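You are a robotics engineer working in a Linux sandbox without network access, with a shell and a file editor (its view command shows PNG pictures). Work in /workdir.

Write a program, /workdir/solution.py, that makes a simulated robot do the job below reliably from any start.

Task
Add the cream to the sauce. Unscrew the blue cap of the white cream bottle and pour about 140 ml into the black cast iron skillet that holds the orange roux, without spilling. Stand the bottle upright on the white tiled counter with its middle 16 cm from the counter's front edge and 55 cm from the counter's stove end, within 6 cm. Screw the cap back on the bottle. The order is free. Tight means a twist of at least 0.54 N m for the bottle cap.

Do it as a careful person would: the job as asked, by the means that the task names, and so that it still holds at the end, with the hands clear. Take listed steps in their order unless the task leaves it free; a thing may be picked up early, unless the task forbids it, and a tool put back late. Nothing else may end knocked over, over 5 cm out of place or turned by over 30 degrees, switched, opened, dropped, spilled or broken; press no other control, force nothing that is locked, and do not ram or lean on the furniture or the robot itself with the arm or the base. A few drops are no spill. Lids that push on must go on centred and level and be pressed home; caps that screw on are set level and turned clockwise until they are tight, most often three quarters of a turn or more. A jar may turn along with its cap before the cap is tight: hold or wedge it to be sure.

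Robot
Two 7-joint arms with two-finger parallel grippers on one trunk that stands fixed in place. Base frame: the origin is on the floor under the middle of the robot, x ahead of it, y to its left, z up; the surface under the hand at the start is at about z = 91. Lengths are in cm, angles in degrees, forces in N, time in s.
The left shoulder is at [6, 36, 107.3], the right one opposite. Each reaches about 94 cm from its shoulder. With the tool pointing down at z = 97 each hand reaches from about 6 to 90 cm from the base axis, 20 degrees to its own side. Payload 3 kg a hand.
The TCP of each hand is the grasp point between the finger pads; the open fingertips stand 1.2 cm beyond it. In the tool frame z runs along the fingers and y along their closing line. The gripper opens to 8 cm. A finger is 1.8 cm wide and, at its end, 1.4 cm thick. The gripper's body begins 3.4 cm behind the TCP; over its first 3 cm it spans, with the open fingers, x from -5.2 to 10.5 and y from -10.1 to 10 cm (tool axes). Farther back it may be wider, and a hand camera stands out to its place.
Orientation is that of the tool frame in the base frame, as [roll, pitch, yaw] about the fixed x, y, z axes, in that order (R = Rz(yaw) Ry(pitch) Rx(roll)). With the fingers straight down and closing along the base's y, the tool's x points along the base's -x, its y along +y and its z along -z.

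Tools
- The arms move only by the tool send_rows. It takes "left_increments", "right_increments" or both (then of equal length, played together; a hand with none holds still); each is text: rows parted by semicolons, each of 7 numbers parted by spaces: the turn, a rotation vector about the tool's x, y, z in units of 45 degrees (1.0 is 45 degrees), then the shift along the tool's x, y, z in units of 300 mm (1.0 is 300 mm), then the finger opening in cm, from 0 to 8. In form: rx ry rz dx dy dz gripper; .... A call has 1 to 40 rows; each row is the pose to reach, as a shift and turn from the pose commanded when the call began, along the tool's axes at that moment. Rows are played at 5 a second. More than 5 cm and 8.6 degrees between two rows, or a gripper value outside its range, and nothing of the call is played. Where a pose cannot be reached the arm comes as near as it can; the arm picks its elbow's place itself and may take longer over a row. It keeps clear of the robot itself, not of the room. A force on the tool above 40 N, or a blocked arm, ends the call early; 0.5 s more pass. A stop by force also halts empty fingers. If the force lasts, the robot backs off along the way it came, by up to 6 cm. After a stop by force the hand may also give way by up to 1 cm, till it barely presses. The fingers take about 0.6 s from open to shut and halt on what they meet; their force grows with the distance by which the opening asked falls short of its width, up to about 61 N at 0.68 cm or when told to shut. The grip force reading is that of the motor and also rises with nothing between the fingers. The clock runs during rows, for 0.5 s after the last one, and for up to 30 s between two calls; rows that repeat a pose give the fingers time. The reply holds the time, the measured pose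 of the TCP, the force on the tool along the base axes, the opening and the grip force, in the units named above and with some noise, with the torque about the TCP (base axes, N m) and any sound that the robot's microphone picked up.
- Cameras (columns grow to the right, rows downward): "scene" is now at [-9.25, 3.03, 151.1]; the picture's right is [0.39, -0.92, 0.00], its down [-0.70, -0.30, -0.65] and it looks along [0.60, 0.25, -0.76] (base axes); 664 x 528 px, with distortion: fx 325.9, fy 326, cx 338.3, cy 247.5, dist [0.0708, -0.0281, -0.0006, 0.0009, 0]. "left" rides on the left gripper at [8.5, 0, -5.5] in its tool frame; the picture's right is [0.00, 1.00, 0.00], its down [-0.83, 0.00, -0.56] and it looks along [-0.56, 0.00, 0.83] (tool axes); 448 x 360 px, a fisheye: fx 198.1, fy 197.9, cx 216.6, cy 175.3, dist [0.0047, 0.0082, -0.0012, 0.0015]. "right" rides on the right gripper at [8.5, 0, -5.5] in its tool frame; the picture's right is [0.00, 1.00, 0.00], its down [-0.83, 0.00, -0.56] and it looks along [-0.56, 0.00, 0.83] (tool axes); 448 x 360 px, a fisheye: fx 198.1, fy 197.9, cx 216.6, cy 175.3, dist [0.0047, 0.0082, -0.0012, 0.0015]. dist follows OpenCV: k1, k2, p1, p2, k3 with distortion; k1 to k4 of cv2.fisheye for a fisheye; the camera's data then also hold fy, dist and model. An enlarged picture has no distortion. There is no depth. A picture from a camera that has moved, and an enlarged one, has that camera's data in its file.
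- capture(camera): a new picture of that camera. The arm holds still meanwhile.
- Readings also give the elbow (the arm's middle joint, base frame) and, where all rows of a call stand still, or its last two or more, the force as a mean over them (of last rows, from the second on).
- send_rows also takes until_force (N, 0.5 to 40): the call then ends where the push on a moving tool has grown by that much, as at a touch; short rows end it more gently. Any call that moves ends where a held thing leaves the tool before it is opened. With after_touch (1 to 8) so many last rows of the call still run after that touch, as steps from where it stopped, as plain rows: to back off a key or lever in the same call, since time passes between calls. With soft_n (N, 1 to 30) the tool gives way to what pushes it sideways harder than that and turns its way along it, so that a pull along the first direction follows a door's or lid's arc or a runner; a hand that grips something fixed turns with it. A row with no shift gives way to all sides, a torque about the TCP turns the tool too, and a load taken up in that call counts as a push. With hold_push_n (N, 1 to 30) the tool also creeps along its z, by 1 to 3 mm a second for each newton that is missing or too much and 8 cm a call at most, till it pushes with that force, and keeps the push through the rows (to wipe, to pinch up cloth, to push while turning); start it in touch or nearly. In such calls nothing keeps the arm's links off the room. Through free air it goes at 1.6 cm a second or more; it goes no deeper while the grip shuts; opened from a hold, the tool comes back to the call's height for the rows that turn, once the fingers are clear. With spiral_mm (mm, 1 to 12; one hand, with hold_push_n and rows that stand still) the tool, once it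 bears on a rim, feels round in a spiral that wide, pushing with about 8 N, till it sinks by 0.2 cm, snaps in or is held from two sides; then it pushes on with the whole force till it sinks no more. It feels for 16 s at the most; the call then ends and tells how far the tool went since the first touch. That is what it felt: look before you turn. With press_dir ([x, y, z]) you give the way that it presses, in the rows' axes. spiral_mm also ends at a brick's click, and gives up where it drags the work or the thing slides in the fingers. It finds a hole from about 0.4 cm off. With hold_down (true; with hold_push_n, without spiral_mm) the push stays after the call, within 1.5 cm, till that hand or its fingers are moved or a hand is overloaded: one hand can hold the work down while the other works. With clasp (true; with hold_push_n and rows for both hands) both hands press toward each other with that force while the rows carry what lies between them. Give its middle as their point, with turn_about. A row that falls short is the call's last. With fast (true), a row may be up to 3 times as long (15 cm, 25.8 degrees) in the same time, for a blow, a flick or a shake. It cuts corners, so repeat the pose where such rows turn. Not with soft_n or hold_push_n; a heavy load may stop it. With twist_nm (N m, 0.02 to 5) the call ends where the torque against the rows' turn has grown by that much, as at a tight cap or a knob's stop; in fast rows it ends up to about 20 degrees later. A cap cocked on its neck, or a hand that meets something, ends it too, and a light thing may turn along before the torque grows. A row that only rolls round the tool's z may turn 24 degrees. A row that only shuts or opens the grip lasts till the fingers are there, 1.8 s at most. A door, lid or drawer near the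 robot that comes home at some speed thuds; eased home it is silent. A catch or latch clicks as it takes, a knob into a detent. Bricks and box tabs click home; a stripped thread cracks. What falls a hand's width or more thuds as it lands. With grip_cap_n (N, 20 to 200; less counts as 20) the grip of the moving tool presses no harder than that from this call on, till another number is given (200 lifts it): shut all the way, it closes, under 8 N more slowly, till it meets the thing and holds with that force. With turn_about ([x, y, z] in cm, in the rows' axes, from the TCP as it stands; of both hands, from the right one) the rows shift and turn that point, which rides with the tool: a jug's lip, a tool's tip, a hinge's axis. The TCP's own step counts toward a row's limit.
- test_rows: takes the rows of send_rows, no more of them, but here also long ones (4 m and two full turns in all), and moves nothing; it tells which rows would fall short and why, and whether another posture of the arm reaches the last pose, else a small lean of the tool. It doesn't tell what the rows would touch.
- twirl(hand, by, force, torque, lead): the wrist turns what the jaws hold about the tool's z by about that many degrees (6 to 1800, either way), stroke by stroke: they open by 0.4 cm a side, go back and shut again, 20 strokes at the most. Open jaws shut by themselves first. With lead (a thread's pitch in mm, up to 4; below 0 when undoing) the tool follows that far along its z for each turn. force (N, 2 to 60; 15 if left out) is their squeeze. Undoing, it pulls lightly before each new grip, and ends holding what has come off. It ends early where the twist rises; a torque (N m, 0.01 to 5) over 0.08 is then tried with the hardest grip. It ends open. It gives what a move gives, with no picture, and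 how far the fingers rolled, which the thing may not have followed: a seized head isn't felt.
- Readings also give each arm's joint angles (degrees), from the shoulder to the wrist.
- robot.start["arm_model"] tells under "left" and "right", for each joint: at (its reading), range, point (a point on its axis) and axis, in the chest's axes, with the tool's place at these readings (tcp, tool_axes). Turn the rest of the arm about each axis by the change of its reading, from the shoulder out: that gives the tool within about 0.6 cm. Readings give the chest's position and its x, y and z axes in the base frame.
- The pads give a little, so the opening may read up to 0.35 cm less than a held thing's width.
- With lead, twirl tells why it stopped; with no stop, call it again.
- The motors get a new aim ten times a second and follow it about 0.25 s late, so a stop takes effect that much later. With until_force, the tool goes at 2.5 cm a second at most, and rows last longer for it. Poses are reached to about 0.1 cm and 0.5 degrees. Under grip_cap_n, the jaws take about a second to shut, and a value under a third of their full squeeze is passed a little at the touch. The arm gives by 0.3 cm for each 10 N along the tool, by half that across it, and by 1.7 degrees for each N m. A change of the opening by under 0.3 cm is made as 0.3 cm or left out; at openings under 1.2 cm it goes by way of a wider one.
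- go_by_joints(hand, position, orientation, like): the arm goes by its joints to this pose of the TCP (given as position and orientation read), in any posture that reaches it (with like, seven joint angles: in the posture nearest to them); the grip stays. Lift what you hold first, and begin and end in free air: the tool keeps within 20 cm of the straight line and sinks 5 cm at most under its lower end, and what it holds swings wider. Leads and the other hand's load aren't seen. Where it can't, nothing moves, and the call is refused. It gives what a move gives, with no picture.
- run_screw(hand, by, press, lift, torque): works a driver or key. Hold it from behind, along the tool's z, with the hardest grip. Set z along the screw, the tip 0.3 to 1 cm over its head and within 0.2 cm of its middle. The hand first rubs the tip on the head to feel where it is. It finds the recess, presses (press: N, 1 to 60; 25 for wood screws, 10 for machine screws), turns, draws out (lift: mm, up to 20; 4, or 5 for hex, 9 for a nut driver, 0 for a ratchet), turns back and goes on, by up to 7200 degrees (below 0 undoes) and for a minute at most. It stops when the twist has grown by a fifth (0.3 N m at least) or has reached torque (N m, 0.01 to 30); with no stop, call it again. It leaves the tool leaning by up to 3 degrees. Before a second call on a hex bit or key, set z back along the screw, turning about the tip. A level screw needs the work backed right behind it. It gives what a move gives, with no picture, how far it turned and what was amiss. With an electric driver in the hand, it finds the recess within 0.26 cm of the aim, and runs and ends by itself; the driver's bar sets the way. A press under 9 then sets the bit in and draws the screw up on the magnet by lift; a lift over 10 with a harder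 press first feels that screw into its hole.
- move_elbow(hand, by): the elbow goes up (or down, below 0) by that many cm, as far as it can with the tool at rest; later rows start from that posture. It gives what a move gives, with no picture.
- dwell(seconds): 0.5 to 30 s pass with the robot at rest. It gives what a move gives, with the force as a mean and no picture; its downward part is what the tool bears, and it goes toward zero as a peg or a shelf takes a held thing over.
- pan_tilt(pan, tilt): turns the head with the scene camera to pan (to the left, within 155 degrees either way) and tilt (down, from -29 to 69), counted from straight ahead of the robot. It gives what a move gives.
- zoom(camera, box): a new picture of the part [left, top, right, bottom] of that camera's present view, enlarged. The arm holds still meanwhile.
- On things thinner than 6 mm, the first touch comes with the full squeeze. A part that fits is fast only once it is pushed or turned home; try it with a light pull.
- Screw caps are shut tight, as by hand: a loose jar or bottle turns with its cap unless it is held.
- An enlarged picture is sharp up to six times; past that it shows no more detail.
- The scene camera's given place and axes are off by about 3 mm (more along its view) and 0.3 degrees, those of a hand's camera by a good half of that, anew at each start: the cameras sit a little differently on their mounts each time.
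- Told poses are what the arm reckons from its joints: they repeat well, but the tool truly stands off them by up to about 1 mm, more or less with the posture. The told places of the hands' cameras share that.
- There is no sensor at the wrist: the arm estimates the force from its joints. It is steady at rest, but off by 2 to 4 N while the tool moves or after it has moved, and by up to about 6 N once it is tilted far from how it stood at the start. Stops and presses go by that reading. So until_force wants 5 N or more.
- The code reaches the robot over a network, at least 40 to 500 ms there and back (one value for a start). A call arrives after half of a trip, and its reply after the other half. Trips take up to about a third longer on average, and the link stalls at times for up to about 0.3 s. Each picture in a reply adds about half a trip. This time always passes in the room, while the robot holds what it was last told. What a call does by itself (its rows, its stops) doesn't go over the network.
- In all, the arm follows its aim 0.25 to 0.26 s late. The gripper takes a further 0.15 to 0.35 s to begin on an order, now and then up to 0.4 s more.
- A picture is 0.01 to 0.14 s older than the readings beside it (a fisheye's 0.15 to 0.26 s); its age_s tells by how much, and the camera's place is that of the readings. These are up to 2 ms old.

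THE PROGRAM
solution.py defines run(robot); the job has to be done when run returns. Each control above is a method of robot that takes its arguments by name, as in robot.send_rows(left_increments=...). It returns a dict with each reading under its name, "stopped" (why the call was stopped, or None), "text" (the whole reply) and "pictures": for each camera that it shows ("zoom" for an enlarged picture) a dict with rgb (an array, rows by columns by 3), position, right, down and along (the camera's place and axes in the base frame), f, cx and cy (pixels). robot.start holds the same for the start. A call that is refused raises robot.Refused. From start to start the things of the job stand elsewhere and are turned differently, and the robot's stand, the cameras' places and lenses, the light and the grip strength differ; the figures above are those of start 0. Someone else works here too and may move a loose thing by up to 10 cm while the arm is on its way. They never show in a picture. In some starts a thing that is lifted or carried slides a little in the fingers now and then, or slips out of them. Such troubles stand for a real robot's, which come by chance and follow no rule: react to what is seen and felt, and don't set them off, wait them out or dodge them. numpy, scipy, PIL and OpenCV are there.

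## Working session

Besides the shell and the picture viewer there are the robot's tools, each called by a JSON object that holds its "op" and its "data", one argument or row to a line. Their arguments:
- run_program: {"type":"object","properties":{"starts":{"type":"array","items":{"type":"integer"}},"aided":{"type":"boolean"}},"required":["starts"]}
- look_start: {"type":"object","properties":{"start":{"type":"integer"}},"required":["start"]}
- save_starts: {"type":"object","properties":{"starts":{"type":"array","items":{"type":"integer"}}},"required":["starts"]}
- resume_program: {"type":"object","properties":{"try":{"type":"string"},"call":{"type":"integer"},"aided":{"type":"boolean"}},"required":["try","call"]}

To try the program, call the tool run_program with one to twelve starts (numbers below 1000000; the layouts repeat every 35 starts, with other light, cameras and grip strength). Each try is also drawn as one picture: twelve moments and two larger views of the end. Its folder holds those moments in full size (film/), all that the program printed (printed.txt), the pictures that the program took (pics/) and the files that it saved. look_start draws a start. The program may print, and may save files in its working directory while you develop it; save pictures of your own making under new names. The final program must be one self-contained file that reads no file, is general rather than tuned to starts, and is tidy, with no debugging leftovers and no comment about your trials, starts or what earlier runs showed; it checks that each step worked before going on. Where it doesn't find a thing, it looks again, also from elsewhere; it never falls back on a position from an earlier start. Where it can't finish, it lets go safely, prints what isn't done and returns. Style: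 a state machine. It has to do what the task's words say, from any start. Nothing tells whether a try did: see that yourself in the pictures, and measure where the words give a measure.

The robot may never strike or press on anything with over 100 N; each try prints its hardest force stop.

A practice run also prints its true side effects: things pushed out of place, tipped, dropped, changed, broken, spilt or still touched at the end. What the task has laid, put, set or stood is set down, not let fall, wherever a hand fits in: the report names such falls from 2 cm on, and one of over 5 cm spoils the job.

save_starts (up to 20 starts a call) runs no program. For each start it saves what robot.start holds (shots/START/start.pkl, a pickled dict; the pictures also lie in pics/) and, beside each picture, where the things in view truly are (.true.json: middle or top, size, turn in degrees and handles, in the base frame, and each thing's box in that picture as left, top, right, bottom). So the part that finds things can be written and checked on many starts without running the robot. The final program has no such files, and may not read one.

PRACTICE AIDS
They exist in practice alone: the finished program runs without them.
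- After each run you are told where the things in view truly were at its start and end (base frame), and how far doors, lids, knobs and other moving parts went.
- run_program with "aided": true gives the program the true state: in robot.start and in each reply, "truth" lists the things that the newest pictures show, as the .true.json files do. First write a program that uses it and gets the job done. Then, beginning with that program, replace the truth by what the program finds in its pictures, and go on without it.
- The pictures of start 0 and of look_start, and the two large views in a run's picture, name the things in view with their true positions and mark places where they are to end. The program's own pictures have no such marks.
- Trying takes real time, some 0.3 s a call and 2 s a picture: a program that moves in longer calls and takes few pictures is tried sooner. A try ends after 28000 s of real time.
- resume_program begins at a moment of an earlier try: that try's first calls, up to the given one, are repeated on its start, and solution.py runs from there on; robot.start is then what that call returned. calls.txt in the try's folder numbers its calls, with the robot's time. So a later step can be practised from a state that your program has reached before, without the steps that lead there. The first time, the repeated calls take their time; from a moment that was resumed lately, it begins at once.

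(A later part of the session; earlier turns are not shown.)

{"op": "run_program", "data": {
  "starts": [5,19,20,21,22,23,24,25,27,28,29,30]
}}

```text
start 5: the program ran to its end; ended at 246 s after 78 calls; force stops 0; side effects: none; picture: runs/020_start5/film.png
truly, at the start (base frame, cm): crema bottle middle [92.6, -2.9, 101.2], turned -86.0 degrees; cast iron skillet middle [35.9, 11.7, 93.5], turned -92.0 degrees; front counter top [35.0, -42.0, 91.0], turned -90.0 degrees; prep bowl middle [55.9, -23.5, 93.2], turned -90.0 degrees; sausage slice middle [64.5, 12.6, 93.5], turned -23.0 degrees; sausage half slice middle [66.1, 10.6, 93.4], turned 100.0 degrees; sausage slice middle [67.9, 14.9, 94.1], turned -156.0 degrees; sausage half slice middle [65.6, 6.2, 93.5], turned -178.0 degrees; sausage slice middle [67.2, 14.5, 93.4], turned 44.0 degrees; sausage slice middle [69.8, 16.1, 94.7], turned -47.0 degrees; sausage slice middle [68.8, 10.3, 94.1], turned 3.0 degrees; sausage slice middle [67.6, 18.6, 93.4], turned 111.0 degrees; sausage slice middle [70.2, 13.1, 94.2], turned -64.0 degrees; sausage half slice middle [67.7, 5.4, 93.5], turned 178.0 degrees; sausage slice middle [69.1, 22.1, 93.4], turned -173.0 degrees; sausage slice middle [72.7, 13.8, 94.9], turned -114.0 degrees
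truly, at the end (base frame, cm): crema bottle middle [38.3, -16.1, 100.0], turned -19.0 degrees; cast iron skillet middle [35.9, 11.7, 93.5], turned -92.0 degrees; front counter top [35.0, -42.0, 91.0], turned -90.0 degrees; bottle cap middle [38.3, -16.1, 108.7], turned 73.0 degrees; prep bowl middle [55.9, -23.5, 93.2], turned -90.0 degrees; prep bowl middle [55.5, -39.2, 93.2], turned -60.0 degrees; garlic clove middle [55.7, -40.4, 91.9], turned 0.0 degrees; garlic clove middle [56.4, -38.4, 91.9], turned 120.0 degrees; burner grate middle [43.0, 56.5, 90.9], turned -90.0 degrees; prep bowl middle [57.0, -55.5, 93.2], turned -20.0 degrees; pasta bowl middle [71.4, -30.3, 94.5], turned -90.0 degrees; pasta bowl middle [71.4, -30.3, 93.3], turned -90.0 degrees; cooker dial middle [66.8, -52.4, 97.7], turned to 0.0 degrees (shut 0.0, open 120.0); stove oven dial middle [26.2, 48.5, 83.3], turned to 0.0 degrees (shut 0.0, open 260.0); shrimp piece middle [68.1, -8.1, 93.6], turned -61.0 degrees; shrimp piece middle [67.4, -5.9, 93.5], turned -102.0 degrees
truly, parts that move: stove oven dial turns from 0 (shut) to 260 (open) degrees: 0 at the start, 0 to 0 on the way, 0 at the end; cooker dial turns from 0 (shut) to 120 (open) degrees: 0 at the start, 0 to 0 on the way, 0 at the end
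Poured about 148 ml.

start 19: the program ran to its end; ended at 279 s after 87 calls; force stops 0; side effects: none; picture: runs/020_start19/film.png
truly, at the start (base frame, cm): crema bottle middle [92.6, -2.9, 101.2], turned -86.0 degrees; cast iron skillet middle [35.0, 21.2, 93.5], turned 94.0 degrees; front counter top [35.0, -42.0, 91.0], turned -90.0 degrees; prep bowl middle [55.9, -23.5, 93.2], turned -90.0 degrees; sausage slice middle [69.8, 16.2, 94.7], turned -47.0 degrees; sausage slice middle [67.9, 14.9, 94.1], turned -156.0 degrees; sausage slice middle [64.5, 12.7, 93.5], turned -23.0 degrees; sausage slice middle [67.6, 18.6, 93.4], turned 111.0 degrees; sausage slice middle [67.2, 14.5, 93.4], turned 44.0 degrees; sausage slice middle [69.1, 22.1, 93.4], turned -173.0 degrees; sausage half slice middle [66.1, 10.6, 93.4], turned 100.0 degrees; sausage slice middle [71.5, 19.2, 94.1], turned 70.0 degrees; sausage slice middle [70.2, 13.1, 94.2], turned -64.0 degrees; sausage slice middle [68.8, 10.3, 94.1], turned 3.0 degrees; sausage slice middle [72.7, 13.9, 94.9], turned -114.0 degrees; sausage slice middle [70.9, 19.5, 93.4], turned -148.0 degrees
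truly, at the end (base frame, cm): crema bottle middle [37.4, -15.1, 100.0], turned -8.0 degrees; cast iron skillet middle [35.0, 21.2, 93.5], turned 94.0 degrees; front counter top [35.0, -42.0, 91.0], turned -90.0 degrees; bottle cap middle [37.4, -15.1, 108.7], turned 75.0 degrees; prep bowl middle [55.9, -23.5, 93.2], turned -90.0 degrees; prep bowl middle [55.5, -39.2, 93.2], turned -60.0 degrees; garlic clove middle [55.7, -40.4, 91.9], turned 0.0 degrees; garlic clove middle [56.5, -38.4, 91.9], turned 120.0 degrees; prep bowl middle [57.0, -55.5, 93.2], turned -20.0 degrees; pasta bowl middle [71.4, -30.3, 94.5], turned -90.0 degrees; burner grate middle [43.0, 56.5, 90.9], turned -90.0 degrees; pasta bowl middle [71.4, -30.3, 93.3], turned -90.0 degrees; cooker dial middle [66.8, -52.4, 97.7], turned to 0.0 degrees (shut 0.0, open 120.0); shrimp piece middle [68.1, -8.1, 93.6], turned -61.0 degrees; stove oven dial middle [26.2, 48.5, 83.3], turned to 0.0 degrees (shut 0.0, open 260.0); shrimp piece middle [67.4, -5.8, 93.5], turned -102.0 degrees
truly, parts that move: top drawer slides from 0 (shut) to 475 (open) mm: 0 at the start, 0 to 0 on the way, 0 at the end; cooker dial turns from 0 (shut) to 120 (open) degrees: 0 at the start, 0 to 0 on the way, 0 at the end; stove oven dial turns from 0 (shut) to 260 (open) degrees: 0 at the start, 0 to 0 on the way, 0 at the end
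Poured about 147 ml.

start 20: the program ran to its end; ended at 200 s after 61 calls; force stops 0; side effects: none; picture: runs/020_start20/film.png
truly, at the start (base frame, cm): crema bottle middle [92.6, -2.9, 101.2], turned -86.0 degrees; cast iron skillet middle [32.0, 13.5, 93.5], turned 87.0 degrees; front counter top [35.0, -42.0, 91.0], turned -90.0 degrees; prep bowl middle [55.5, -39.2, 93.2], turned -60.0 degrees; prep bowl middle [55.9, -23.5, 93.2], turned -90.0 degrees; garlic clove middle [54.3, -38.8, 91.9], turned -120.0 degrees; garlic clove middle [56.4, -38.4, 91.9], turned 120.0 degrees; garlic clove middle [55.7, -40.4, 91.9], turned 0.0 degrees; pasta bowl middle [71.4, -30.3, 94.5], turned -90.0 degrees; cooker dial middle [66.8, -52.4, 97.7], turned to 0.0 degrees (shut 0.0, open 120.0); sausage slice middle [69.8, 16.1, 94.7], turned -47.0 degrees; sausage slice middle [64.5, 12.6, 93.5], turned -23.0 degrees; sausage slice middle [67.9, 14.9, 94.1], turned -156.0 degrees; sausage slice middle [67.6, 18.6, 93.4], turned 111.0 degrees; pasta bowl middle [71.4, -30.3, 93.3], turned -90.0 degrees; sausage slice middle [69.1, 22.1, 93.4], turned -173.0 degrees
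truly, at the end (base frame, cm): crema bottle middle [38.3, -15.1, 100.0], turned -20.0 degrees; cast iron skillet middle [32.0, 13.5, 93.5], turned 87.0 degrees; front counter top [35.0, -42.0, 91.0], turned -90.0 degrees; bottle cap middle [38.3, -15.1, 108.7], turned 70.0 degrees; prep bowl middle [55.9, -23.5, 93.2], turned -90.0 degrees; prep bowl middle [55.5, -39.2, 93.2], turned -60.0 degrees; garlic clove middle [56.4, -38.4, 91.9], turned 120.0 degrees; garlic clove middle [55.7, -40.4, 91.9], turned 0.0 degrees; pasta bowl middle [71.4, -30.3, 94.5], turned -90.0 degrees; prep bowl middle [57.0, -55.5, 93.2], turned -20.0 degrees; pasta bowl middle [71.4, -30.3, 93.3], turned -90.0 degrees; burner grate middle [43.0, 56.5, 90.9], turned -90.0 degrees; cooker dial middle [66.8, -52.4, 97.7], turned to 0.0 degrees (shut 0.0, open 120.0); shrimp piece middle [68.1, -8.1, 93.6], turned -61.0 degrees; stove oven dial middle [26.2, 48.5, 83.3], turned to 0.0 degrees (shut 0.0, open 260.0); shrimp piece middle [67.4, -5.9, 93.5], turned -102.0 degrees
truly, parts that move: cooker dial turns from 0 (shut) to 120 (open) degrees: 0 at the start, 0 to 0 on the way, 0 at the end; stove oven dial turns from 0 (shut) to 260 (open) degrees: 0 at the start, 0 to 0 on the way, 0 at the end
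Poured about 126 ml.

start 21: the program ran to its end; ended at 229 s after 81 calls; force stops 0; side effects: none; picture: runs/020_start21/film.png
truly, at the start (base frame, cm): crema bottle middle [92.6, -2.9, 101.2], turned -86.0 degrees; cast iron skillet middle [35.5, 11.1, 93.5], turned -93.0 degrees; front counter top [35.0, -42.0, 91.0], turned -90.0 degrees; prep bowl middle [55.9, -23.5, 93.2], turned -90.0 degrees; prep bowl middle [55.5, -39.2, 93.2], turned -60.0 degrees; garlic clove middle [54.3, -38.8, 91.9], turned -120.0 degrees; garlic clove middle [56.4, -38.4, 91.9], turned 120.0 degrees; garlic clove middle [55.7, -40.4, 91.9], turned 0.0 degrees; sausage slice middle [64.5, 12.6, 93.5], turned -23.0 degrees; pasta bowl middle [71.4, -30.3, 94.5], turned -90.0 degrees; sausage slice middle [67.9, 14.9, 94.1], turned -156.0 degrees; sausage half slice middle [66.1, 10.6, 93.4], turned 100.0 degrees; sausage slice middle [67.2, 14.5, 93.4], turned 44.0 degrees; pasta bowl middle [71.4, -30.3, 93.3], turned -90.0 degrees; sausage half slice middle [65.6, 6.2, 93.5], turned -178.0 degrees; sausage slice middle [69.8, 16.1, 94.7], turned -47.0 degrees
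truly, at the end (base frame, cm): crema bottle middle [38.1, -15.3, 100.0], turned -35.0 degrees; cast iron skillet middle [35.5, 11.1, 93.5], turned -93.0 degrees; front counter top [35.0, -42.0, 91.0], turned -90.0 degrees; bottle cap middle [38.1, -15.3, 108.7], turned 75.0 degrees; prep bowl middle [55.9, -23.5, 93.2], turned -90.0 degrees; prep bowl middle [55.5, -39.2, 93.2], turned -60.0 degrees; garlic clove middle [55.7, -40.4, 91.9], turned 0.0 degrees; garlic clove middle [56.4, -38.4, 91.9], turned 120.0 degrees; burner grate middle [43.0, 56.5, 90.9], turned -90.0 degrees; prep bowl middle [57.0, -55.5, 93.2], turned -20.0 degrees; pasta bowl middle [71.4, -30.3, 94.5], turned -90.0 degrees; pasta bowl middle [71.4, -30.3, 93.3], turned -90.0 degrees; cooker dial middle [66.8, -52.4, 97.7], turned to 0.0 degrees (shut 0.0, open 120.0); shrimp piece middle [68.1, -8.1, 93.6], turned -61.0 degrees; stove oven dial middle [26.2, 48.5, 83.3], turned to 0.0 degrees (shut 0.0, open 260.0); shrimp piece middle [67.4, -5.9, 93.5], turned -102.0 degrees
truly, parts that move: cooker dial turns from 0 (shut) to 120 (open) degrees: 0 at the start, 0 to 0 on the way, 0 at the end; stove oven dial turns from 0 (shut) to 260 (open) degrees: 0 at the start, 0 to 0 on the way, 0 at the end
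The step 'pour' was cut short: stopped in row 8 (right hand): the held thing left the tool; the commanded pose is now the measured one.
Poured about 127 ml.

start 22: the program ran to its end; ended at 191 s after 65 calls; force stops 9, the hardest at 66 N; side effects: none; picture: runs/020_start22/film.png
truly, at the start (base frame, cm): crema bottle middle [92.7, 2.1, 101.2], turned -86.0 degrees; cast iron skillet middle [35.3, 20.6, 93.5], turned -88.0 degrees; front counter top [35.0, -37.0, 91.0], turned -90.0 degrees; dish cupboard light button middle [73.3, -10.2, 140.6], slid to -0.0 (shut 0.0, open 0.2); prep bowl middle [55.9, -18.5, 93.2], turned -90.0 degrees; sausage slice middle [67.6, 23.6, 93.4], turned 111.0 degrees; sausage slice middle [69.8, 21.1, 94.7], turned -47.0 degrees; sausage slice middle [69.1, 27.1, 93.4], turned -173.0 degrees; prep bowl middle [55.5, -34.2, 93.2], turned -60.0 degrees; sausage slice middle [67.9, 19.9, 94.1], turned -156.0 degrees; sausage slice middle [71.5, 24.1, 94.1], turned 70.0 degrees; sausage slice middle [64.5, 17.6, 93.5], turned -23.0 degrees; pasta bowl middle [71.4, -25.3, 94.5], turned -90.0 degrees; sausage slice middle [67.2, 19.5, 93.4], turned 44.0 degrees; garlic clove middle [54.3, -33.8, 91.9], turned -120.0 degrees; garlic clove middle [56.4, -33.4, 91.9], turned 120.0 degrees
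truly, at the end (base frame, cm): crema bottle middle [37.9, -10.2, 100.0], turned -125.0 degrees; cast iron skillet middle [35.3, 20.6, 93.5], turned -88.0 degrees; bottle cap middle [37.9, -10.2, 109.0], turned -144.0 degrees; prep bowl middle [55.9, -18.5, 93.2], turned -90.0 degrees; prep bowl middle [55.5, -34.2, 93.2], turned -60.0 degrees; garlic clove middle [55.7, -35.4, 91.9], turned 0.0 degrees; shrimp piece middle [68.1, -3.1, 93.6], turned -61.0 degrees; pasta bowl middle [71.4, -25.3, 94.5], turned -90.0 degrees; pasta bowl middle [71.4, -25.3, 93.3], turned -90.0 degrees; shrimp piece middle [67.4, -0.9, 93.5], turned -102.0 degrees; shrimp piece middle [68.6, -0.8, 94.5], turned -121.0 degrees; shrimp piece middle [70.2, -3.8, 93.6], turned -115.0 degrees; shrimp piece middle [69.6, -1.1, 93.6], turned -123.0 degrees; shrimp piece middle [68.3, 1.1, 93.6], turned 176.0 degrees; shrimp piece middle [70.9, -2.6, 94.4], turned -104.0 degrees; shrimp piece middle [67.8, 2.8, 93.5], turned 176.0 degrees
truly, parts that move: dish cupboard light button slides from 0 (shut) to 2 (open) mm: -0 at the start, -0 to -0 on the way, -0 at the end; cooker dial turns from 0 (shut) to 120 (open) degrees: 0 at the start, 0 to 0 on the way, 0 at the end; stove oven dial turns from 0 (shut) to 260 (open) degrees: 0 at the start, 0 to 0 on the way, 0 at the end
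The step 'stand' was cut short: stopped in row 6 (right hand): the force on the tool passed its limit at 44 N (the readings are from after the stop); the commanded pose is now the measured one.
The step 'stand' was cut short: stopped in row 6 (right hand): the force on the tool passed its limit at 48 N (the readings are from after the stop); the commanded pose is now the measured one.
The step 'stand' was cut short: stopped in row 6 (right hand): the force on the tool passed its limit at 50 N (the readings are from after the stop); the commanded pose is now the measured one.
The step 'stand' was cut short: stopped in row 6 (right hand): the force on the tool passed its limit at 59 N (the readings are from after the stop); the commanded pose is now the measured one.
The step 'stand' was cut short: stopped in row 6 (right hand): the force on the tool passed its limit at 53 N (the readings are from after the stop); the commanded pose is now the measured one.
The step 'stand' was cut short: stopped in row 6 (right hand): the force on the tool passed its limit at 44 N (the readings are from after the stop); the commanded pose is now the measured one.
The step 'stand' was cut short: stopped in row 6 (right hand): the force on the tool passed its limit at 44 N (the readings are from after the stop); the commanded pose is now the measured one.
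The step 'stand' was cut short: stopped in row 6 (right hand): the force on the tool passed its limit at 59 N (the readings are from after the stop); the commanded pose is now the measured one.
Stopped: the step 'stand' keeps failing.
Poured about 140 ml.
Not done: screwing the cap on.
Not done: standing the bottle at its place.

start 23: the program ran to its end; ended at 244 s after 94 calls; force stops 0; side effects: none; picture: runs/020_start23/film.png
truly, at the start (base frame, cm): crema bottle middle [92.6, -7.9, 101.2], turned -86.0 degrees; cast iron skillet middle [36.5, 13.4, 93.5], turned 90.0 degrees; front counter top [35.0, -47.0, 91.0], turned -90.0 degrees; sausage slice middle [64.5, 7.6, 93.5], turned -23.0 degrees; sausage slice middle [67.9, 9.9, 94.1], turned -156.0 degrees; sausage slice middle [67.2, 9.5, 93.4], turned 44.0 degrees; sausage slice middle [67.6, 13.6, 93.4], turned 111.0 degrees; sausage half slice middle [66.1, 5.6, 93.4], turned 100.0 degrees; sausage slice middle [69.8, 11.1, 94.7], turned -47.0 degrees; sausage slice middle [68.8, 5.3, 94.1], turned 3.0 degrees; sausage half slice middle [65.6, 1.2, 93.5], turned -178.0 degrees; sausage slice middle [69.1, 17.1, 93.4], turned -173.0 degrees; sausage slice middle [70.2, 8.1, 94.2], turned -64.0 degrees; prep bowl middle [55.9, -28.5, 93.2], turned -90.0 degrees; sausage slice middle [71.5, 14.1, 94.1], turned 70.0 degrees; sausage slice middle [72.7, 8.8, 94.9], turned -114.0 degrees
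truly, at the end (base frame, cm): crema bottle middle [38.7, -20.3, 100.0], turned -19.0 degrees; cast iron skillet middle [36.5, 13.4, 93.5], turned 90.0 degrees; front counter top [35.0, -47.0, 91.0], turned -90.0 degrees; bottle cap middle [38.7, -20.3, 108.7], turned 72.0 degrees; prep bowl middle [55.9, -28.5, 93.2], turned -90.0 degrees; prep bowl middle [55.5, -44.2, 93.2], turned -60.0 degrees; garlic clove middle [56.4, -43.4, 91.9], turned 120.0 degrees; garlic clove middle [55.7, -45.4, 91.9], turned 0.0 degrees; burner grate middle [43.0, 51.5, 90.9], turned -90.0 degrees; pasta bowl middle [71.4, -35.3, 94.5], turned -90.0 degrees; prep bowl middle [57.0, -60.5, 93.2], turned -20.0 degrees; pasta bowl middle [71.4, -35.3, 93.3], turned -90.0 degrees; cooker dial middle [66.8, -57.4, 97.7], turned to 0.0 degrees (shut 0.0, open 120.0); stove oven dial middle [26.2, 43.5, 83.3], turned to 0.0 degrees (shut 0.0, open 260.0); shrimp piece middle [68.1, -13.1, 93.6], turned -61.0 degrees; shrimp piece middle [67.4, -10.9, 93.5], turned -102.0 degrees
truly, parts that move: stove oven dial turns from 0 (shut) to 260 (open) degrees: 0 at the start, 0 to 0 on the way, 0 at the end; cooker dial turns from 0 (shut) to 120 (open) degrees: 0 at the start, 0 to 0 on the way, 0 at the end
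Poured about 138 ml.

start 24: the program ran to its end; ended at 266 s after 75 calls; force stops 0; side effects: none; picture: runs/020_start24/film.png
truly, at the start (base frame, cm): crema bottle middle [92.6, -2.9, 101.2], turned -86.0 degrees; cast iron skillet middle [36.1, 22.7, 93.5], turned 87.0 degrees; front counter top [35.0, -42.0, 91.0], turned -90.0 degrees; prep bowl middle [55.9, -23.5, 93.2], turned -90.0 degrees; sausage slice middle [64.5, 12.6, 93.5], turned -23.0 degrees; sausage slice middle [67.9, 14.9, 94.1], turned -156.0 degrees; sausage slice middle [69.8, 16.1, 94.7], turned -47.0 degrees; prep bowl middle [55.5, -39.2, 93.2], turned -60.0 degrees; sausage slice middle [67.6, 18.6, 93.4], turned 111.0 degrees; sausage slice middle [67.2, 14.5, 93.4], turned 44.0 degrees; sausage half slice middle [66.1, 10.6, 93.4], turned 100.0 degrees; garlic clove middle [54.3, -38.8, 91.9], turned -120.0 degrees; sausage slice middle [68.8, 10.3, 94.1], turned 3.0 degrees; sausage slice middle [69.1, 22.1, 93.4], turned -173.0 degrees; garlic clove middle [56.4, -38.4, 91.9], turned 120.0 degrees; sausage slice middle [70.2, 13.1, 94.2], turned -64.0 degrees
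truly, at the end (base frame, cm): crema bottle middle [38.4, -15.1, 100.0], turned -21.0 degrees; cast iron skillet middle [36.1, 22.7, 93.5], turned 87.0 degrees; front counter top [35.0, -42.0, 91.0], turned -90.0 degrees; bottle cap middle [38.4, -15.1, 108.7], turned 68.0 degrees; prep bowl middle [55.9, -23.5, 93.2], turned -90.0 degrees; prep bowl middle [55.5, -39.2, 93.2], turned -60.0 degrees; garlic clove middle [56.4, -38.4, 91.9], turned 120.0 degrees; garlic clove middle [55.7, -40.4, 91.9], turned 0.0 degrees; pasta bowl middle [71.4, -30.3, 94.5], turned -90.0 degrees; prep bowl middle [57.0, -55.5, 93.2], turned -20.0 degrees; burner grate middle [43.0, 56.5, 90.9], turned -90.0 degrees; pasta bowl middle [71.4, -30.3, 93.3], turned -90.0 degrees; cooker dial middle [66.8, -52.4, 97.7], turned to 0.0 degrees (shut 0.0, open 120.0); shrimp piece middle [68.1, -8.1, 93.6], turned -61.0 degrees; stove oven dial middle [26.2, 48.5, 83.3], turned to 0.0 degrees (shut 0.0, open 260.0); shrimp piece middle [67.4, -5.9, 93.5], turned -102.0 degrees
truly, parts that move: cooker dial turns from 0 (shut) to 120 (open) degrees: 0 at the start, 0 to 0 on the way, 0 at the end; stove oven dial turns from 0 (shut) to 260 (open) degrees: 0 at the start, 0 to 0 on the way, 0 at the end
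Poured about 141 ml.

start 25: the program ran to its end; ended at 233 s after 78 calls; force stops 0; side effects: none; picture: runs/020_start25/film.png
truly, at the start (base frame, cm): crema bottle middle [92.6, -2.9, 101.2], turned -86.0 degrees; cast iron skillet middle [32.0, 19.7, 93.5], turned 94.0 degrees; front counter top [35.0, -42.0, 91.0], turned -90.0 degrees; sausage slice middle [69.1, 22.1, 93.4], turned -173.0 degrees; sausage slice middle [67.6, 18.6, 93.4], turned 111.0 degrees; sausage slice middle [69.8, 16.2, 94.7], turned -47.0 degrees; sausage slice middle [71.5, 19.2, 94.1], turned 70.0 degrees; sausage slice middle [67.9, 14.9, 94.1], turned -156.0 degrees; sausage slice middle [70.9, 19.5, 93.4], turned -148.0 degrees; sausage slice middle [73.7, 23.4, 93.4], turned 53.0 degrees; sausage slice middle [74.9, 22.1, 94.1], turned -89.0 degrees; sausage slice middle [67.2, 14.5, 93.4], turned 44.0 degrees; sausage slice middle [64.5, 12.7, 93.5], turned -23.0 degrees; sausage slice middle [72.4, 16.0, 94.2], turned 162.0 degrees; sausage slice middle [72.7, 13.9, 94.9], turned -114.0 degrees; sausage slice middle [70.2, 13.1, 94.2], turned -64.0 degrees
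truly, at the end (base frame, cm): crema bottle middle [37.8, -14.9, 100.0], turned -18.0 degrees; cast iron skillet middle [32.0, 19.7, 93.5], turned 94.0 degrees; front counter top [35.0, -42.0, 91.0], turned -90.0 degrees; bottle cap middle [37.8, -14.9, 108.7], turned 71.0 degrees; prep bowl middle [55.9, -23.5, 93.2], turned -90.0 degrees; prep bowl middle [55.5, -39.2, 93.2], turned -60.0 degrees; garlic clove middle [56.5, -38.4, 91.9], turned 120.0 degrees; garlic clove middle [55.7, -40.4, 91.9], turned 0.0 degrees; pasta bowl middle [71.4, -30.3, 94.5], turned -90.0 degrees; burner grate middle [43.0, 56.5, 90.9], turned -90.0 degrees; pasta bowl middle [71.4, -30.3, 93.3], turned -90.0 degrees; cooker dial middle [66.8, -52.4, 97.7], turned to 0.0 degrees (shut 0.0, open 120.0); shrimp piece middle [68.1, -8.1, 93.6], turned -61.0 degrees; stove oven dial middle [26.2, 48.5, 83.3], turned to 0.0 degrees (shut 0.0, open 260.0); shrimp piece middle [67.4, -5.8, 93.5], turned -102.0 degrees; shrimp piece middle [70.2, -8.8, 93.6], turned -115.0 degrees
truly, parts that move: stove oven dial turns from 0 (shut) to 260 (open) degrees: 0 at the start, 0 to 0 on the way, 0 at the end; cooker dial turns from 0 (shut) to 120 (open) degrees: 0 at the start, 0 to 0 on the way, 0 at the end
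Poured about 145 ml.

start 27: the program ran to its end; ended at 148 s after 49 calls; force stops 0; side effects: none; picture: runs/020_start27/film.png
truly, at the start (base frame, cm): crema bottle middle [92.6, -2.9, 101.2], turned -86.0 degrees; cast iron skillet middle [36.5, 18.4, 93.5], turned 90.0 degrees; front counter top [35.0, -42.0, 91.0], turned -90.0 degrees; prep bowl middle [55.9, -23.5, 93.2], turned -90.0 degrees; shrimp piece middle [68.1, -8.1, 93.6], turned -61.0 degrees; shrimp piece middle [68.6, -5.8, 94.5], turned -121.0 degrees; shrimp piece middle [67.4, -5.9, 93.5], turned -102.0 degrees; sausage slice middle [64.5, 12.6, 93.5], turned -23.0 degrees; sausage slice middle [67.9, 14.9, 94.1], turned -156.0 degrees; sausage slice middle [69.8, 16.1, 94.7], turned -47.0 degrees; shrimp piece middle [70.9, -7.6, 94.4], turned -104.0 degrees; sausage slice middle [67.6, 18.6, 93.4], turned 111.0 degrees; shrimp piece middle [70.2, -8.8, 93.6], turned -115.0 degrees; prep bowl middle [55.5, -39.2, 93.2], turned -60.0 degrees; sausage slice middle [67.2, 14.5, 93.4], turned 44.0 degrees; shrimp piece middle [69.6, -3.2, 94.4], turned -173.0 degrees
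truly, at the end (base frame, cm): crema bottle middle [37.6, -14.9, 100.0], turned -19.0 degrees; cast iron skillet middle [36.5, 18.4, 93.5], turned 90.0 degrees; front counter top [35.0, -42.0, 91.0], turned -90.0 degrees; bottle cap middle [37.6, -14.9, 109.0], turned -19.0 degrees; prep bowl middle [55.9, -23.5, 93.2], turned -90.0 degrees; prep bowl middle [55.5, -39.2, 93.2], turned -60.0 degrees; garlic clove middle [55.7, -40.4, 91.9], turned 0.0 degrees; shrimp piece middle [68.1, -8.1, 93.6], turned -61.0 degrees; pasta bowl middle [71.4, -30.3, 94.5], turned -90.0 degrees; pasta bowl middle [71.4, -30.3, 93.3], turned -90.0 degrees; shrimp piece middle [67.4, -5.9, 93.5], turned -102.0 degrees; shrimp piece middle [70.2, -8.8, 93.6], turned -115.0 degrees; shrimp piece middle [68.6, -5.8, 94.5], turned -121.0 degrees; shrimp piece middle [69.6, -6.1, 93.6], turned -123.0 degrees; shrimp piece middle [68.3, -3.9, 93.6], turned 176.0 degrees; shrimp piece middle [70.9, -7.6, 94.4], turned -104.0 degrees
truly, parts that move: top drawer slides from 0 (shut) to 475 (open) mm: 0 at the start, 0 to 0 on the way, 0 at the end
Stopped: the controller broke the call off; the robot may have moved.
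Poured about 140 ml.
Not done: screwing the cap on.

start 28: the program ran to its end; ended at 203 s after 59 calls; force stops 0; side effects: none; picture: runs/020_start28/film.png
truly, at the start (base frame, cm): crema bottle middle [92.6, -2.9, 101.2], turned -86.0 degrees; cast iron skillet middle [36.5, 18.4, 93.5], turned 90.0 degrees; front counter top [35.0, -42.0, 91.0], turned -90.0 degrees; sausage slice middle [64.5, 12.6, 93.5], turned -23.0 degrees; sausage slice middle [67.9, 14.9, 94.1], turned -156.0 degrees; sausage half slice middle [66.1, 10.6, 93.4], turned 100.0 degrees; sausage slice middle [67.2, 14.5, 93.4], turned 44.0 degrees; sausage slice middle [67.6, 18.6, 93.4], turned 111.0 degrees; sausage slice middle [69.8, 16.1, 94.7], turned -47.0 degrees; prep bowl middle [55.9, -23.5, 93.2], turned -90.0 degrees; sausage half slice middle [65.6, 6.2, 93.5], turned -178.0 degrees; sausage slice middle [68.8, 10.3, 94.1], turned 3.0 degrees; sausage slice middle [69.1, 22.1, 93.4], turned -173.0 degrees; sausage slice middle [70.2, 13.1, 94.2], turned -64.0 degrees; sausage slice middle [71.5, 19.1, 94.1], turned 70.0 degrees; sausage half slice middle [67.7, 5.4, 93.5], turned 178.0 degrees
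truly, at the end (base frame, cm): crema bottle middle [37.6, -16.1, 100.0], turned -17.0 degrees; cast iron skillet middle [36.5, 18.4, 93.5], turned 90.0 degrees; front counter top [35.0, -42.0, 91.0], turned -90.0 degrees; bottle cap middle [37.6, -16.1, 108.7], turned 73.0 degrees; prep bowl middle [55.9, -23.5, 93.2], turned -90.0 degrees; prep bowl middle [55.5, -39.2, 93.2], turned -60.0 degrees; garlic clove middle [55.7, -40.4, 91.9], turned 0.0 degrees; garlic clove middle [56.4, -38.4, 91.9], turned 120.0 degrees; prep bowl middle [57.0, -55.5, 93.2], turned -20.0 degrees; burner grate middle [43.0, 56.5, 90.9], turned -90.0 degrees; pasta bowl middle [71.4, -30.3, 94.5], turned -90.0 degrees; pasta bowl middle [71.4, -30.3, 93.3], turned -90.0 degrees; cooker dial middle [66.8, -52.4, 97.7], turned to 0.0 degrees (shut 0.0, open 120.0); stove oven dial middle [26.2, 48.5, 83.3], turned to 0.0 degrees (shut 0.0, open 260.0); shrimp piece middle [68.1, -8.1, 93.6], turned -61.0 degrees; shrimp piece middle [67.4, -5.9, 93.5], turned -102.0 degrees
truly, parts that move: stove oven dial turns from 0 (shut) to 260 (open) degrees: 0 at the start, 0 to 0 on the way, 0 at the end; top drawer slides from 0 (shut) to 475 (open) mm: 0 at the start, 0 to 0 on the way, 0 at the end; cooker dial turns from 0 (shut) to 120 (open) degrees: 0 at the start, 0 to 0 on the way, 0 at the end
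Poured about 133 ml.

start 29: the program ran to its end; ended at 221 s after 78 calls; force stops 0; side effects: none; picture: runs/020_start29/film.png
truly, at the start (base frame, cm): crema bottle middle [92.6, -2.9, 101.2], turned -86.0 degrees; cast iron skillet middle [36.5, 18.4, 93.5], turned 90.0 degrees; front counter top [35.0, -42.0, 91.0], turned -90.0 degrees; sausage slice middle [69.8, 16.2, 94.7], turned -47.0 degrees; sausage slice middle [67.9, 14.9, 94.1], turned -156.0 degrees; sausage slice middle [64.5, 12.7, 93.5], turned -23.0 degrees; sausage slice middle [67.2, 14.5, 93.4], turned 44.0 degrees; sausage slice middle [67.6, 18.6, 93.4], turned 111.0 degrees; sausage slice middle [70.2, 13.1, 94.2], turned -64.0 degrees; sausage slice middle [68.8, 10.3, 94.1], turned 3.0 degrees; sausage half slice middle [66.1, 10.6, 93.4], turned 100.0 degrees; sausage slice middle [72.7, 13.9, 94.9], turned -114.0 degrees; sausage slice middle [71.5, 19.2, 94.1], turned 70.0 degrees; sausage slice middle [69.1, 22.1, 93.4], turned -173.0 degrees; sausage slice middle [72.4, 16.0, 94.2], turned 162.0 degrees; sausage slice middle [70.9, 19.5, 93.4], turned -148.0 degrees
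truly, at the end (base frame, cm): crema bottle middle [37.6, -14.9, 100.0], turned -17.0 degrees; cast iron skillet middle [36.5, 18.4, 93.5], turned 90.0 degrees; front counter top [35.0, -42.0, 91.0], turned -90.0 degrees; bottle cap middle [37.6, -14.9, 108.7], turned 73.0 degrees; prep bowl middle [55.9, -23.5, 93.2], turned -90.0 degrees; prep bowl middle [55.5, -39.2, 93.2], turned -60.0 degrees; garlic clove middle [55.7, -40.4, 91.9], turned 0.0 degrees; garlic clove middle [56.5, -38.4, 91.9], turned 120.0 degrees; prep bowl middle [57.0, -55.5, 93.2], turned -20.0 degrees; burner grate middle [43.0, 56.5, 90.9], turned -90.0 degrees; pasta bowl middle [71.4, -30.3, 94.5], turned -90.0 degrees; pasta bowl middle [71.4, -30.3, 93.3], turned -90.0 degrees; cooker dial middle [66.8, -52.4, 97.7], turned to 0.0 degrees (shut 0.0, open 120.0); shrimp piece middle [68.1, -8.1, 93.6], turned -61.0 degrees; stove oven dial middle [26.2, 48.5, 83.3], turned to 0.0 degrees (shut 0.0, open 260.0); shrimp piece middle [67.4, -5.8, 93.5], turned -102.0 degrees
truly, parts that move: cooker dial turns from 0 (shut) to 120 (open) degrees: 0 at the start, 0 to 0 on the way, 0 at the end; stove oven dial turns from 0 (shut) to 260 (open) degrees: 0 at the start, 0 to 0 on the way, 0 at the end
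Poured about 159 ml.

start 30: the program ran to its end; ended at 212 s after 66 calls; force stops 0; side effects: none; picture: runs/020_start30/film.png
truly, at the start (base frame, cm): crema bottle middle [92.6, -2.9, 101.2], turned -86.0 degrees; cast iron skillet middle [36.5, 18.4, 93.5], turned 90.0 degrees; front counter top [35.0, -42.0, 91.0], turned -90.0 degrees; prep bowl middle [55.9, -23.5, 93.2], turned -90.0 degrees; sausage slice middle [64.5, 12.6, 93.5], turned -23.0 degrees; sausage slice middle [67.9, 14.9, 94.1], turned -156.0 degrees; sausage half slice middle [66.1, 10.6, 93.4], turned 100.0 degrees; prep bowl middle [55.5, -39.2, 93.2], turned -60.0 degrees; sausage slice middle [67.2, 14.5, 93.4], turned 44.0 degrees
truly, at the end (base frame, cm): crema bottle middle [38.3, -15.3, 100.0], turned -17.0 degrees; cast iron skillet middle [36.5, 18.4, 93.5], turned 90.0 degrees; front counter top [35.0, -42.0, 91.0], turned -90.0 degrees; bottle cap middle [38.3, -15.3, 108.7], turned 71.0 degrees; prep bowl middle [55.9, -23.5, 93.2], turned -90.0 degrees; prep bowl middle [55.5, -39.2, 93.2], turned -60.0 degrees; garlic clove middle [56.4, -38.4, 91.9], turned 120.0 degrees; garlic clove middle [55.7, -40.4, 91.9], turned 0.0 degrees; prep bowl middle [57.0, -55.5, 93.2], turned -20.0 degrees; pasta bowl middle [71.4, -30.3, 94.5], turned -90.0 degrees; pasta bowl middle [71.4, -30.3, 93.3], turned -90.0 degrees; burner grate middle [43.0, 56.5, 90.9], turned -90.0 degrees; cooker dial middle [66.8, -52.4, 97.7], turned to 0.0 degrees (shut 0.0, open 120.0); shrimp piece middle [68.1, -8.1, 93.6], turned -61.0 degrees; stove oven dial middle [26.2, 48.5, 83.3], turned to 0.0 degrees (shut 0.0, open 260.0); shrimp piece middle [67.4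, -5.9, 93.5], turned -102.0 degrees
truly, parts that move: cooker dial turns from 0 (shut) to 120 (open) degrees: 0 at the start, 0 to 0 on the way, 0 at the end; stove oven dial turns from 0 (shut) to 260 (open) degrees: 0 at the start, 0 to 0 on the way, 0 at the end
Poured about 127 ml.
```

```bash
cd /workdir; for s in 5 19 20 21 22 23 24 25 27 28 29 30; do echo "$s: $(grep STATE runs/020_start$s/log.txt | awk '{printf "%s ",$2}')"; done; echo; grep -n -A60 "STATE pour" runs/020_start22/log.txt | cut -c1-260 | head -70
```

```text
5: survey find_bottle approach grip_cap carry hold_body uncap gauge proceed pour stand gauge proceed pour stand gauge proceed recap tighten withdraw verify 
19: survey find_bottle approach grip_cap carry hold_body uncap gauge proceed pour stand gauge proceed regrip proceed pour stand gauge proceed recap tighten withdraw verify 
20: survey find_bottle approach grip_cap carry hold_body uncap gauge proceed pour stand gauge proceed recap tighten withdraw verify 
21: survey find_bottle approach grip_cap carry hold_body uncap gauge proceed pour recover regrip proceed pour stand gauge proceed regrip proceed recap tighten withdraw verify 
22: survey find_bottle approach grip_cap carry hold_body uncap gauge proceed pour stand recover stand recover stand recover stand recover stand recover stand recover stand recover stand recover stand 
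23: survey find_bottle approach grip_cap carry hold_body uncap gauge proceed pour stand gauge proceed regrip proceed pour stand gauge proceed regrip proceed recap tighten withdraw verify 
24: survey find_bottle approach grip_cap carry hold_body uncap gauge proceed pour stand gauge proceed pour stand gauge proceed recap tighten withdraw verify 
25: survey find_bottle approach grip_cap carry hold_body uncap gauge proceed pour stand gauge proceed pour stand gauge proceed recap tighten withdraw verify 
27: survey find_bottle approach grip_cap carry hold_body uncap gauge proceed pour stand 
28: survey find_bottle approach grip_cap carry hold_body uncap gauge proceed pour stand gauge proceed recap tighten withdraw verify 
29: survey find_bottle approach grip_cap carry hold_body uncap gauge proceed pour stand gauge proceed pour stand gauge proceed recap tighten withdraw verify 
30: survey find_bottle approach grip_cap carry hold_body uncap gauge proceed regrip proceed pour stand gauge proceed recap tighten withdraw verify 

78:STATE pour 05:29:28 t 106.3 {'cap': array([ 38.07, -10.5 , 108.67]), 'mouth_in_hand': array([11.65,  0.  ,  0.35]), 'mouth_error': array([-0.12, -0.22,  0.31]), 'full': 275.95, 'left_over': 275.95, 'brim': 0.4}
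79-  #33 send_rows t=111.4 wall=14 {}
80-       left [38.2, 46.97, 119.25] z [-0.  0. -1.] F [0.6, 0.6, -0.1] T [-0.15, 0.15, 0.01] w 4.68 29.2 q [  4 -42 -16 137 -11  84   3] el [ -9.  40. 136.]
81-  #34 send_rows t=113.9 wall=9 {}
82-       right [38.11, -10.84, 106.32] z [-0.18  0.98  0.  ] F [-2.5, 2.1, -3.2] T [0.03, -0.06, -0.33] w 7.28 57.3 q [ 19 -12 -11 156  87  90  36] el [  8. -37. 140.]
83-  #35 send_rows t=117.8 wall=9 {}
84-       right [50.89, 20.69, 106.28] z [0.17 0.99 0.  ] F [-1.5, 2.7, -2.0] T [-0.1, 0.0, -0.27] w 7.23 54.6 q [ 38  20   8 113 134  52  30] el [ 20. -24. 134.]
85-  #36 pan_tilt t=119.1 wall=6 {'pan': 37.64762064010765, 'tilt': 52.0}
86-  #37 capture t=None wall=5 {'camera': 'scene'}
87-     fit_skillet -> (array([35. , 27. , 95.5]), np.float64(272.0)) [0.4300000071525574]
88-  #38 send_rows t=126.4 wall=90 {}
89-       right [51.04, 20.79, 104.06] z [ 0.18  0.98 -0.  ] F [-0.7, 2.6, -2.3] T [0.0, 0.14, -0.19] w 7.23 54.9 q [ 47  22  -2 113 136  55 -60] el [ 20. -22. 133.]
90-  #39 zoom t=None wall=64 {'camera': 'scene', 'box': [311, 103, 528, 275]}
91-  #40 dwell t=132.9 wall=444 {'seconds': 5}
92-STATE stand 05:40:09 t 132.9 {'cap': array([ 38.07, -10.5 , 108.67]), 'mouth_in_hand': array([11.65,  0.  ,  0.35]), 'mouth_error': array([-0.12, -0.22,  0.31]), 'full': 275.95, 'left_over': 135.95, 'tilt': 89.72, 'brim': 0.4}
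93-  #41 send_rows t=139.8 wall=114 {}
94-       right [37.83, -10.55, 106.2] z [-0.17  0.99  0.  ] F [-1.1, 2.9, -1.5] T [0.11, 0.03, -0.06] w 7.23 54.2 q [ 18 -12 -10 156  88  89  35] el [  8. -37. 140.]
95-  #42 send_rows t=141.8 wall=12 {}
96-       right [38.0, -10.41, 102.67] z [-0.17  0.99  0.01] F [-1.9, 2.1, 3.3] T [-0.22, 0.06, -0.08] w 7.23 54.3 q [ 18  -5 -10 155  88  91  29] el [ 12. -36. 140.]
97-       !! ['stops so far: 1, the hardest at 44 N', 'stopped in row 6 (right hand): the force on the tool passed its limit at 44 N (the readings are from after the stop); the commanded pose is now the measured one']
98-STATE recover 05:42:15 t 141.8 {'cap': array([ 38.07, -10.5 , 108.67]), 'mouth_in_hand': array([11.65,  0.  ,  0.35]), 'mouth_error': array([-0.12, -0.22,  0.31]), 'full': 275.95, 'left_over': 135.95, 'tilt': 89.72, 'brim': 0.4}
99-STATE stand 05:42:15 t 141.8 {'cap': array([ 38.07, -10.5 , 108.67]), 'mouth_in_hand': array([11.65,  0.  ,  0.35]), 'mouth_error': array([-0.12, -0.22,  0.31]), 'full': 275.95, 'left_over': 135.95, 'tilt': 89.72, 'brim': 0.4}
100-  #43 send_rows t=143.7 wall=8 {}
101-       right [37.85, -10.58, 106.27] z [-0.17  0.98  0.  ] F [-1.1, 2.9, -1.8] T [0.03, 0.09, -0.35] w 7.23 54.0 q [ 17 -12  -9 156  87  90  35] el [  8. -37. 140.]
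102-       !! ['stops so far: 1, the hardest at 44 N']
103-  #44 send_rows t=145.6 wall=8 {}
104-       right [38.09, -10.56, 102.66] z [-0.18  0.98  0.01] F [-1.5, 2.1, 0.9] T [-0.1, -0.03, -0.23] w 7.23 53.5 q [ 17  -5 -10 155  88  91  29] el [ 12. -36. 139.]
105-       !! ['stops so far: 2, the hardest at 48 N', 'stopped in row 6 (right hand): the force on the tool passed its limit at 48 N (the readings are from after the stop); the commanded pose is now the measured one']
106-STATE recover 05:42:30 t 145.6 {'cap': array([ 38.07, -10.5 , 108.67]), 'mouth_in_hand': array([11.65,  0.  ,  0.35]), 'mouth_error': array([-0.12, -0.22,  0.31]), 'full': 275.95, 'left_over': 135.95, 'tilt': 89.72, 'brim': 0.4}
107-STATE stand 05:42:30 t 145.6 {'cap': array([ 38.07, -10.5 , 108.67]), 'mouth_in_hand': array([11.65,  0.  ,  0.35]), 'mouth_error': array([-0.12, -0.22,  0.31]), 'full': 275.95, 'left_over': 135.95, 'tilt': 89.72, 'brim': 0.4}
108-  #45 send_rows t=147.6 wall=9 {}
109-       right [37.87, -10.5, 106.25] z [-0.18  0.98 -0.  ] F [-0.7, 1.6, 0.2] T [-0.23, -0.01, -0.04] w 7.23 54.3 q [ 17 -12  -9 156  88  90  36] el [  8. -37. 140.]
110-       !! ['stops so far: 2, the hardest at 48 N']
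111-  #46 send_rows t=149.5 wall=15 {}
112-       right [38.12, -10.47, 102.64] z [-0.18  0.98  0.01] F [-2.5, 3.3, 0.5] T [0.06, 0.05, -0.28] w 7.23 54.2 q [ 17  -5  -9 155  88  91  29] el [ 12. -36. 139.]
113-       !! ['stops so far: 3, the hardest at 50 N', 'stopped in row 6 (right hand): the force on the tool passed its limit at 50 N (the readings are from after the stop); the commanded pose is now the measured one']
114-STATE recover 05:42:54 t 149.5 {'cap': array([ 38.07, -10.5 , 108.67]), 'mouth_in_hand': array([11.65,  0.  ,  0.35]), 'mouth_error': array([-0.12, -0.22,  0.31]), 'full': 275.95, 'left_over': 135.95, 'tilt': 89.72, 'brim': 0.4}
115-STATE stand 05:42:54 t 149.5 {'cap': array([ 38.07, -10.5 , 108.67]), 'mouth_in_hand': array([11.65,  0.  ,  0.35]), 'mouth_error': array([-0.12, -0.22,  0.31]), 'full': 275.95, 'left_over': 135.95, 'tilt': 89.72, 'brim': 0.4}
116-  #47 send_rows t=151.4 wall=7 {}
117-       right [37.83, -10.53, 106.27] z [-0.17  0.98  0.  ] F [-2.3, 2.4, -0.2] T [-0.21, -0.04, -0.31] w 7.23 53.8 q [ 17 -12  -9 156  88  90  35] el [  8. -37. 140.]
118-       !! ['stops so far: 3, the hardest at 50 N']
119-  #48 send_rows t=153.4 wall=9 {}
120-       right [38.06, -10.48, 102.64] z [-0.18  0.98  0.01] F [-0.9, 2.6, -0.1] T [-0.26, 0.02, -0.04] w 7.23 54.1 q [ 17  -5  -9 155  88  91  29] el [ 12. -36. 140.]
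121-       !! ['stops so far: 4, the hardest at 59 N', 'stopped in row 6 (right hand): the force on the tool passed its limit at 59 N (the readings are from after the stop); the commanded pose is now the measured one']
122-STATE recover 05:43:10 t 153.4 {'cap': array([ 38.07, -10.5 , 108.67]), 'mouth_in_hand': array([11.65,  0.  ,  0.35]), 'mouth_error': array([-0.12, -0.22,  0.31]), 'full': 275.95, 'left_over': 135.95, 'tilt': 89.72, 'brim': 0.4}
123-STATE stand 05:43:10 t 153.4 {'cap': array([ 38.07, -10.5 , 108.67]), 'mouth_in_hand': array([11.65,  0.  ,  0.35]), 'mouth_error': array([-0.12, -0.22,  0.31]), 'full': 275.95, 'left_over': 135.95, 'tilt': 89.72, 'brim': 0.4}
124-  #49 send_rows t=155.3 wall=9 {}
125-       right [37.83, -10.52, 106.25] z [-0.18  0.98 -0.  ] F [-2.6, 1.8, -2.0] T [-0.11, -0.04, -0.39] w 7.23 54.3 q [ 17 -12  -9 156  88  90  36] el [  8. -37. 140.]
126-       !! ['stops so far: 4, the hardest at 59 N']
127-  #50 send_rows t=157.2 wall=8 {}
128-       right [38.02, -10.47, 102.63] z [-0.18  0.98  0.01] F [-2.4, 2.0, 1.8] T [-0.13, -0.02, -0.26] w 7.23 54.2 q [ 16  -5  -9 155  88  91  29] el [ 12. -36. 139.]
129-       !! ['stops so far: 5, the hardest at 59 N', 'stopped in row 6 (right hand): the force on the tool passed its limit at 53 N (the readings are from after the stop); the commanded pose is now the measured one']
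130-STATE recover 05:43:26 t 157.2 {'cap': array([ 38.07, -10.5 , 108.67]), 'mouth_in_hand': array([11.65,  0.  ,  0.35]), 'mouth_error': array([-0.12, -0.22,  0.31]), 'full': 275.95, 'left_over': 135.95, 'tilt': 89.72, 'brim': 0.4}
131-STATE stand 05:43:26 t 157.2 {'cap': array([ 38.07, -10.5 , 108.67]), 'mouth_in_hand': array([11.65,  0.  ,  0.35]), 'mouth_error': array([-0.12, -0.22,  0.31]), 'full': 275.95, 'left_over': 135.95, 'tilt': 89.72, 'brim': 0.4}
132-  #51 send_rows t=159.1 wall=12 {}
133-       right [37.89, -10.6, 106.23] z [-0.18  0.98  0.  ] F [-2.2, 2.9, -2.5] T [-0.04, 0.12, -0.39] w 7.23 54.1 q [ 16 -12  -8 156  87  90  35] el [  8. -37. 140.]
134-       !! ['stops so far: 5, the hardest at 59 N']
135-  #52 send_rows t=161.1 wall=9 {}
136-       right [37.99, -10.56, 102.6] z [-0.18  0.98  0.01] F [-0.9, 1.8, 0.6] T [0.11, 0.07, -0.1] w 7.23 54.2 q [ 16  -5  -9 155  88  91  29] el [ 12. -36. 140.]
137-       !! ['stops so far: 6, the hardest at 59 N', 'stopped in row 6 (right hand): the force on the tool passed its limit at 44 N (the readings are from after the stop); the commanded pose is now the measured one']
138-STATE recover 05:43:47 t 161.1 {'cap': array([ 38.07, -10.5 , 108.67]), 'mouth_in_hand': array([11.65,  0.  ,  0.35]), 'mouth_error': array([-0.12, -0.22,  0.31]), 'full': 275.95, 'left_over': 135.95, 'tilt': 89.72, 'brim': 0.4}
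```

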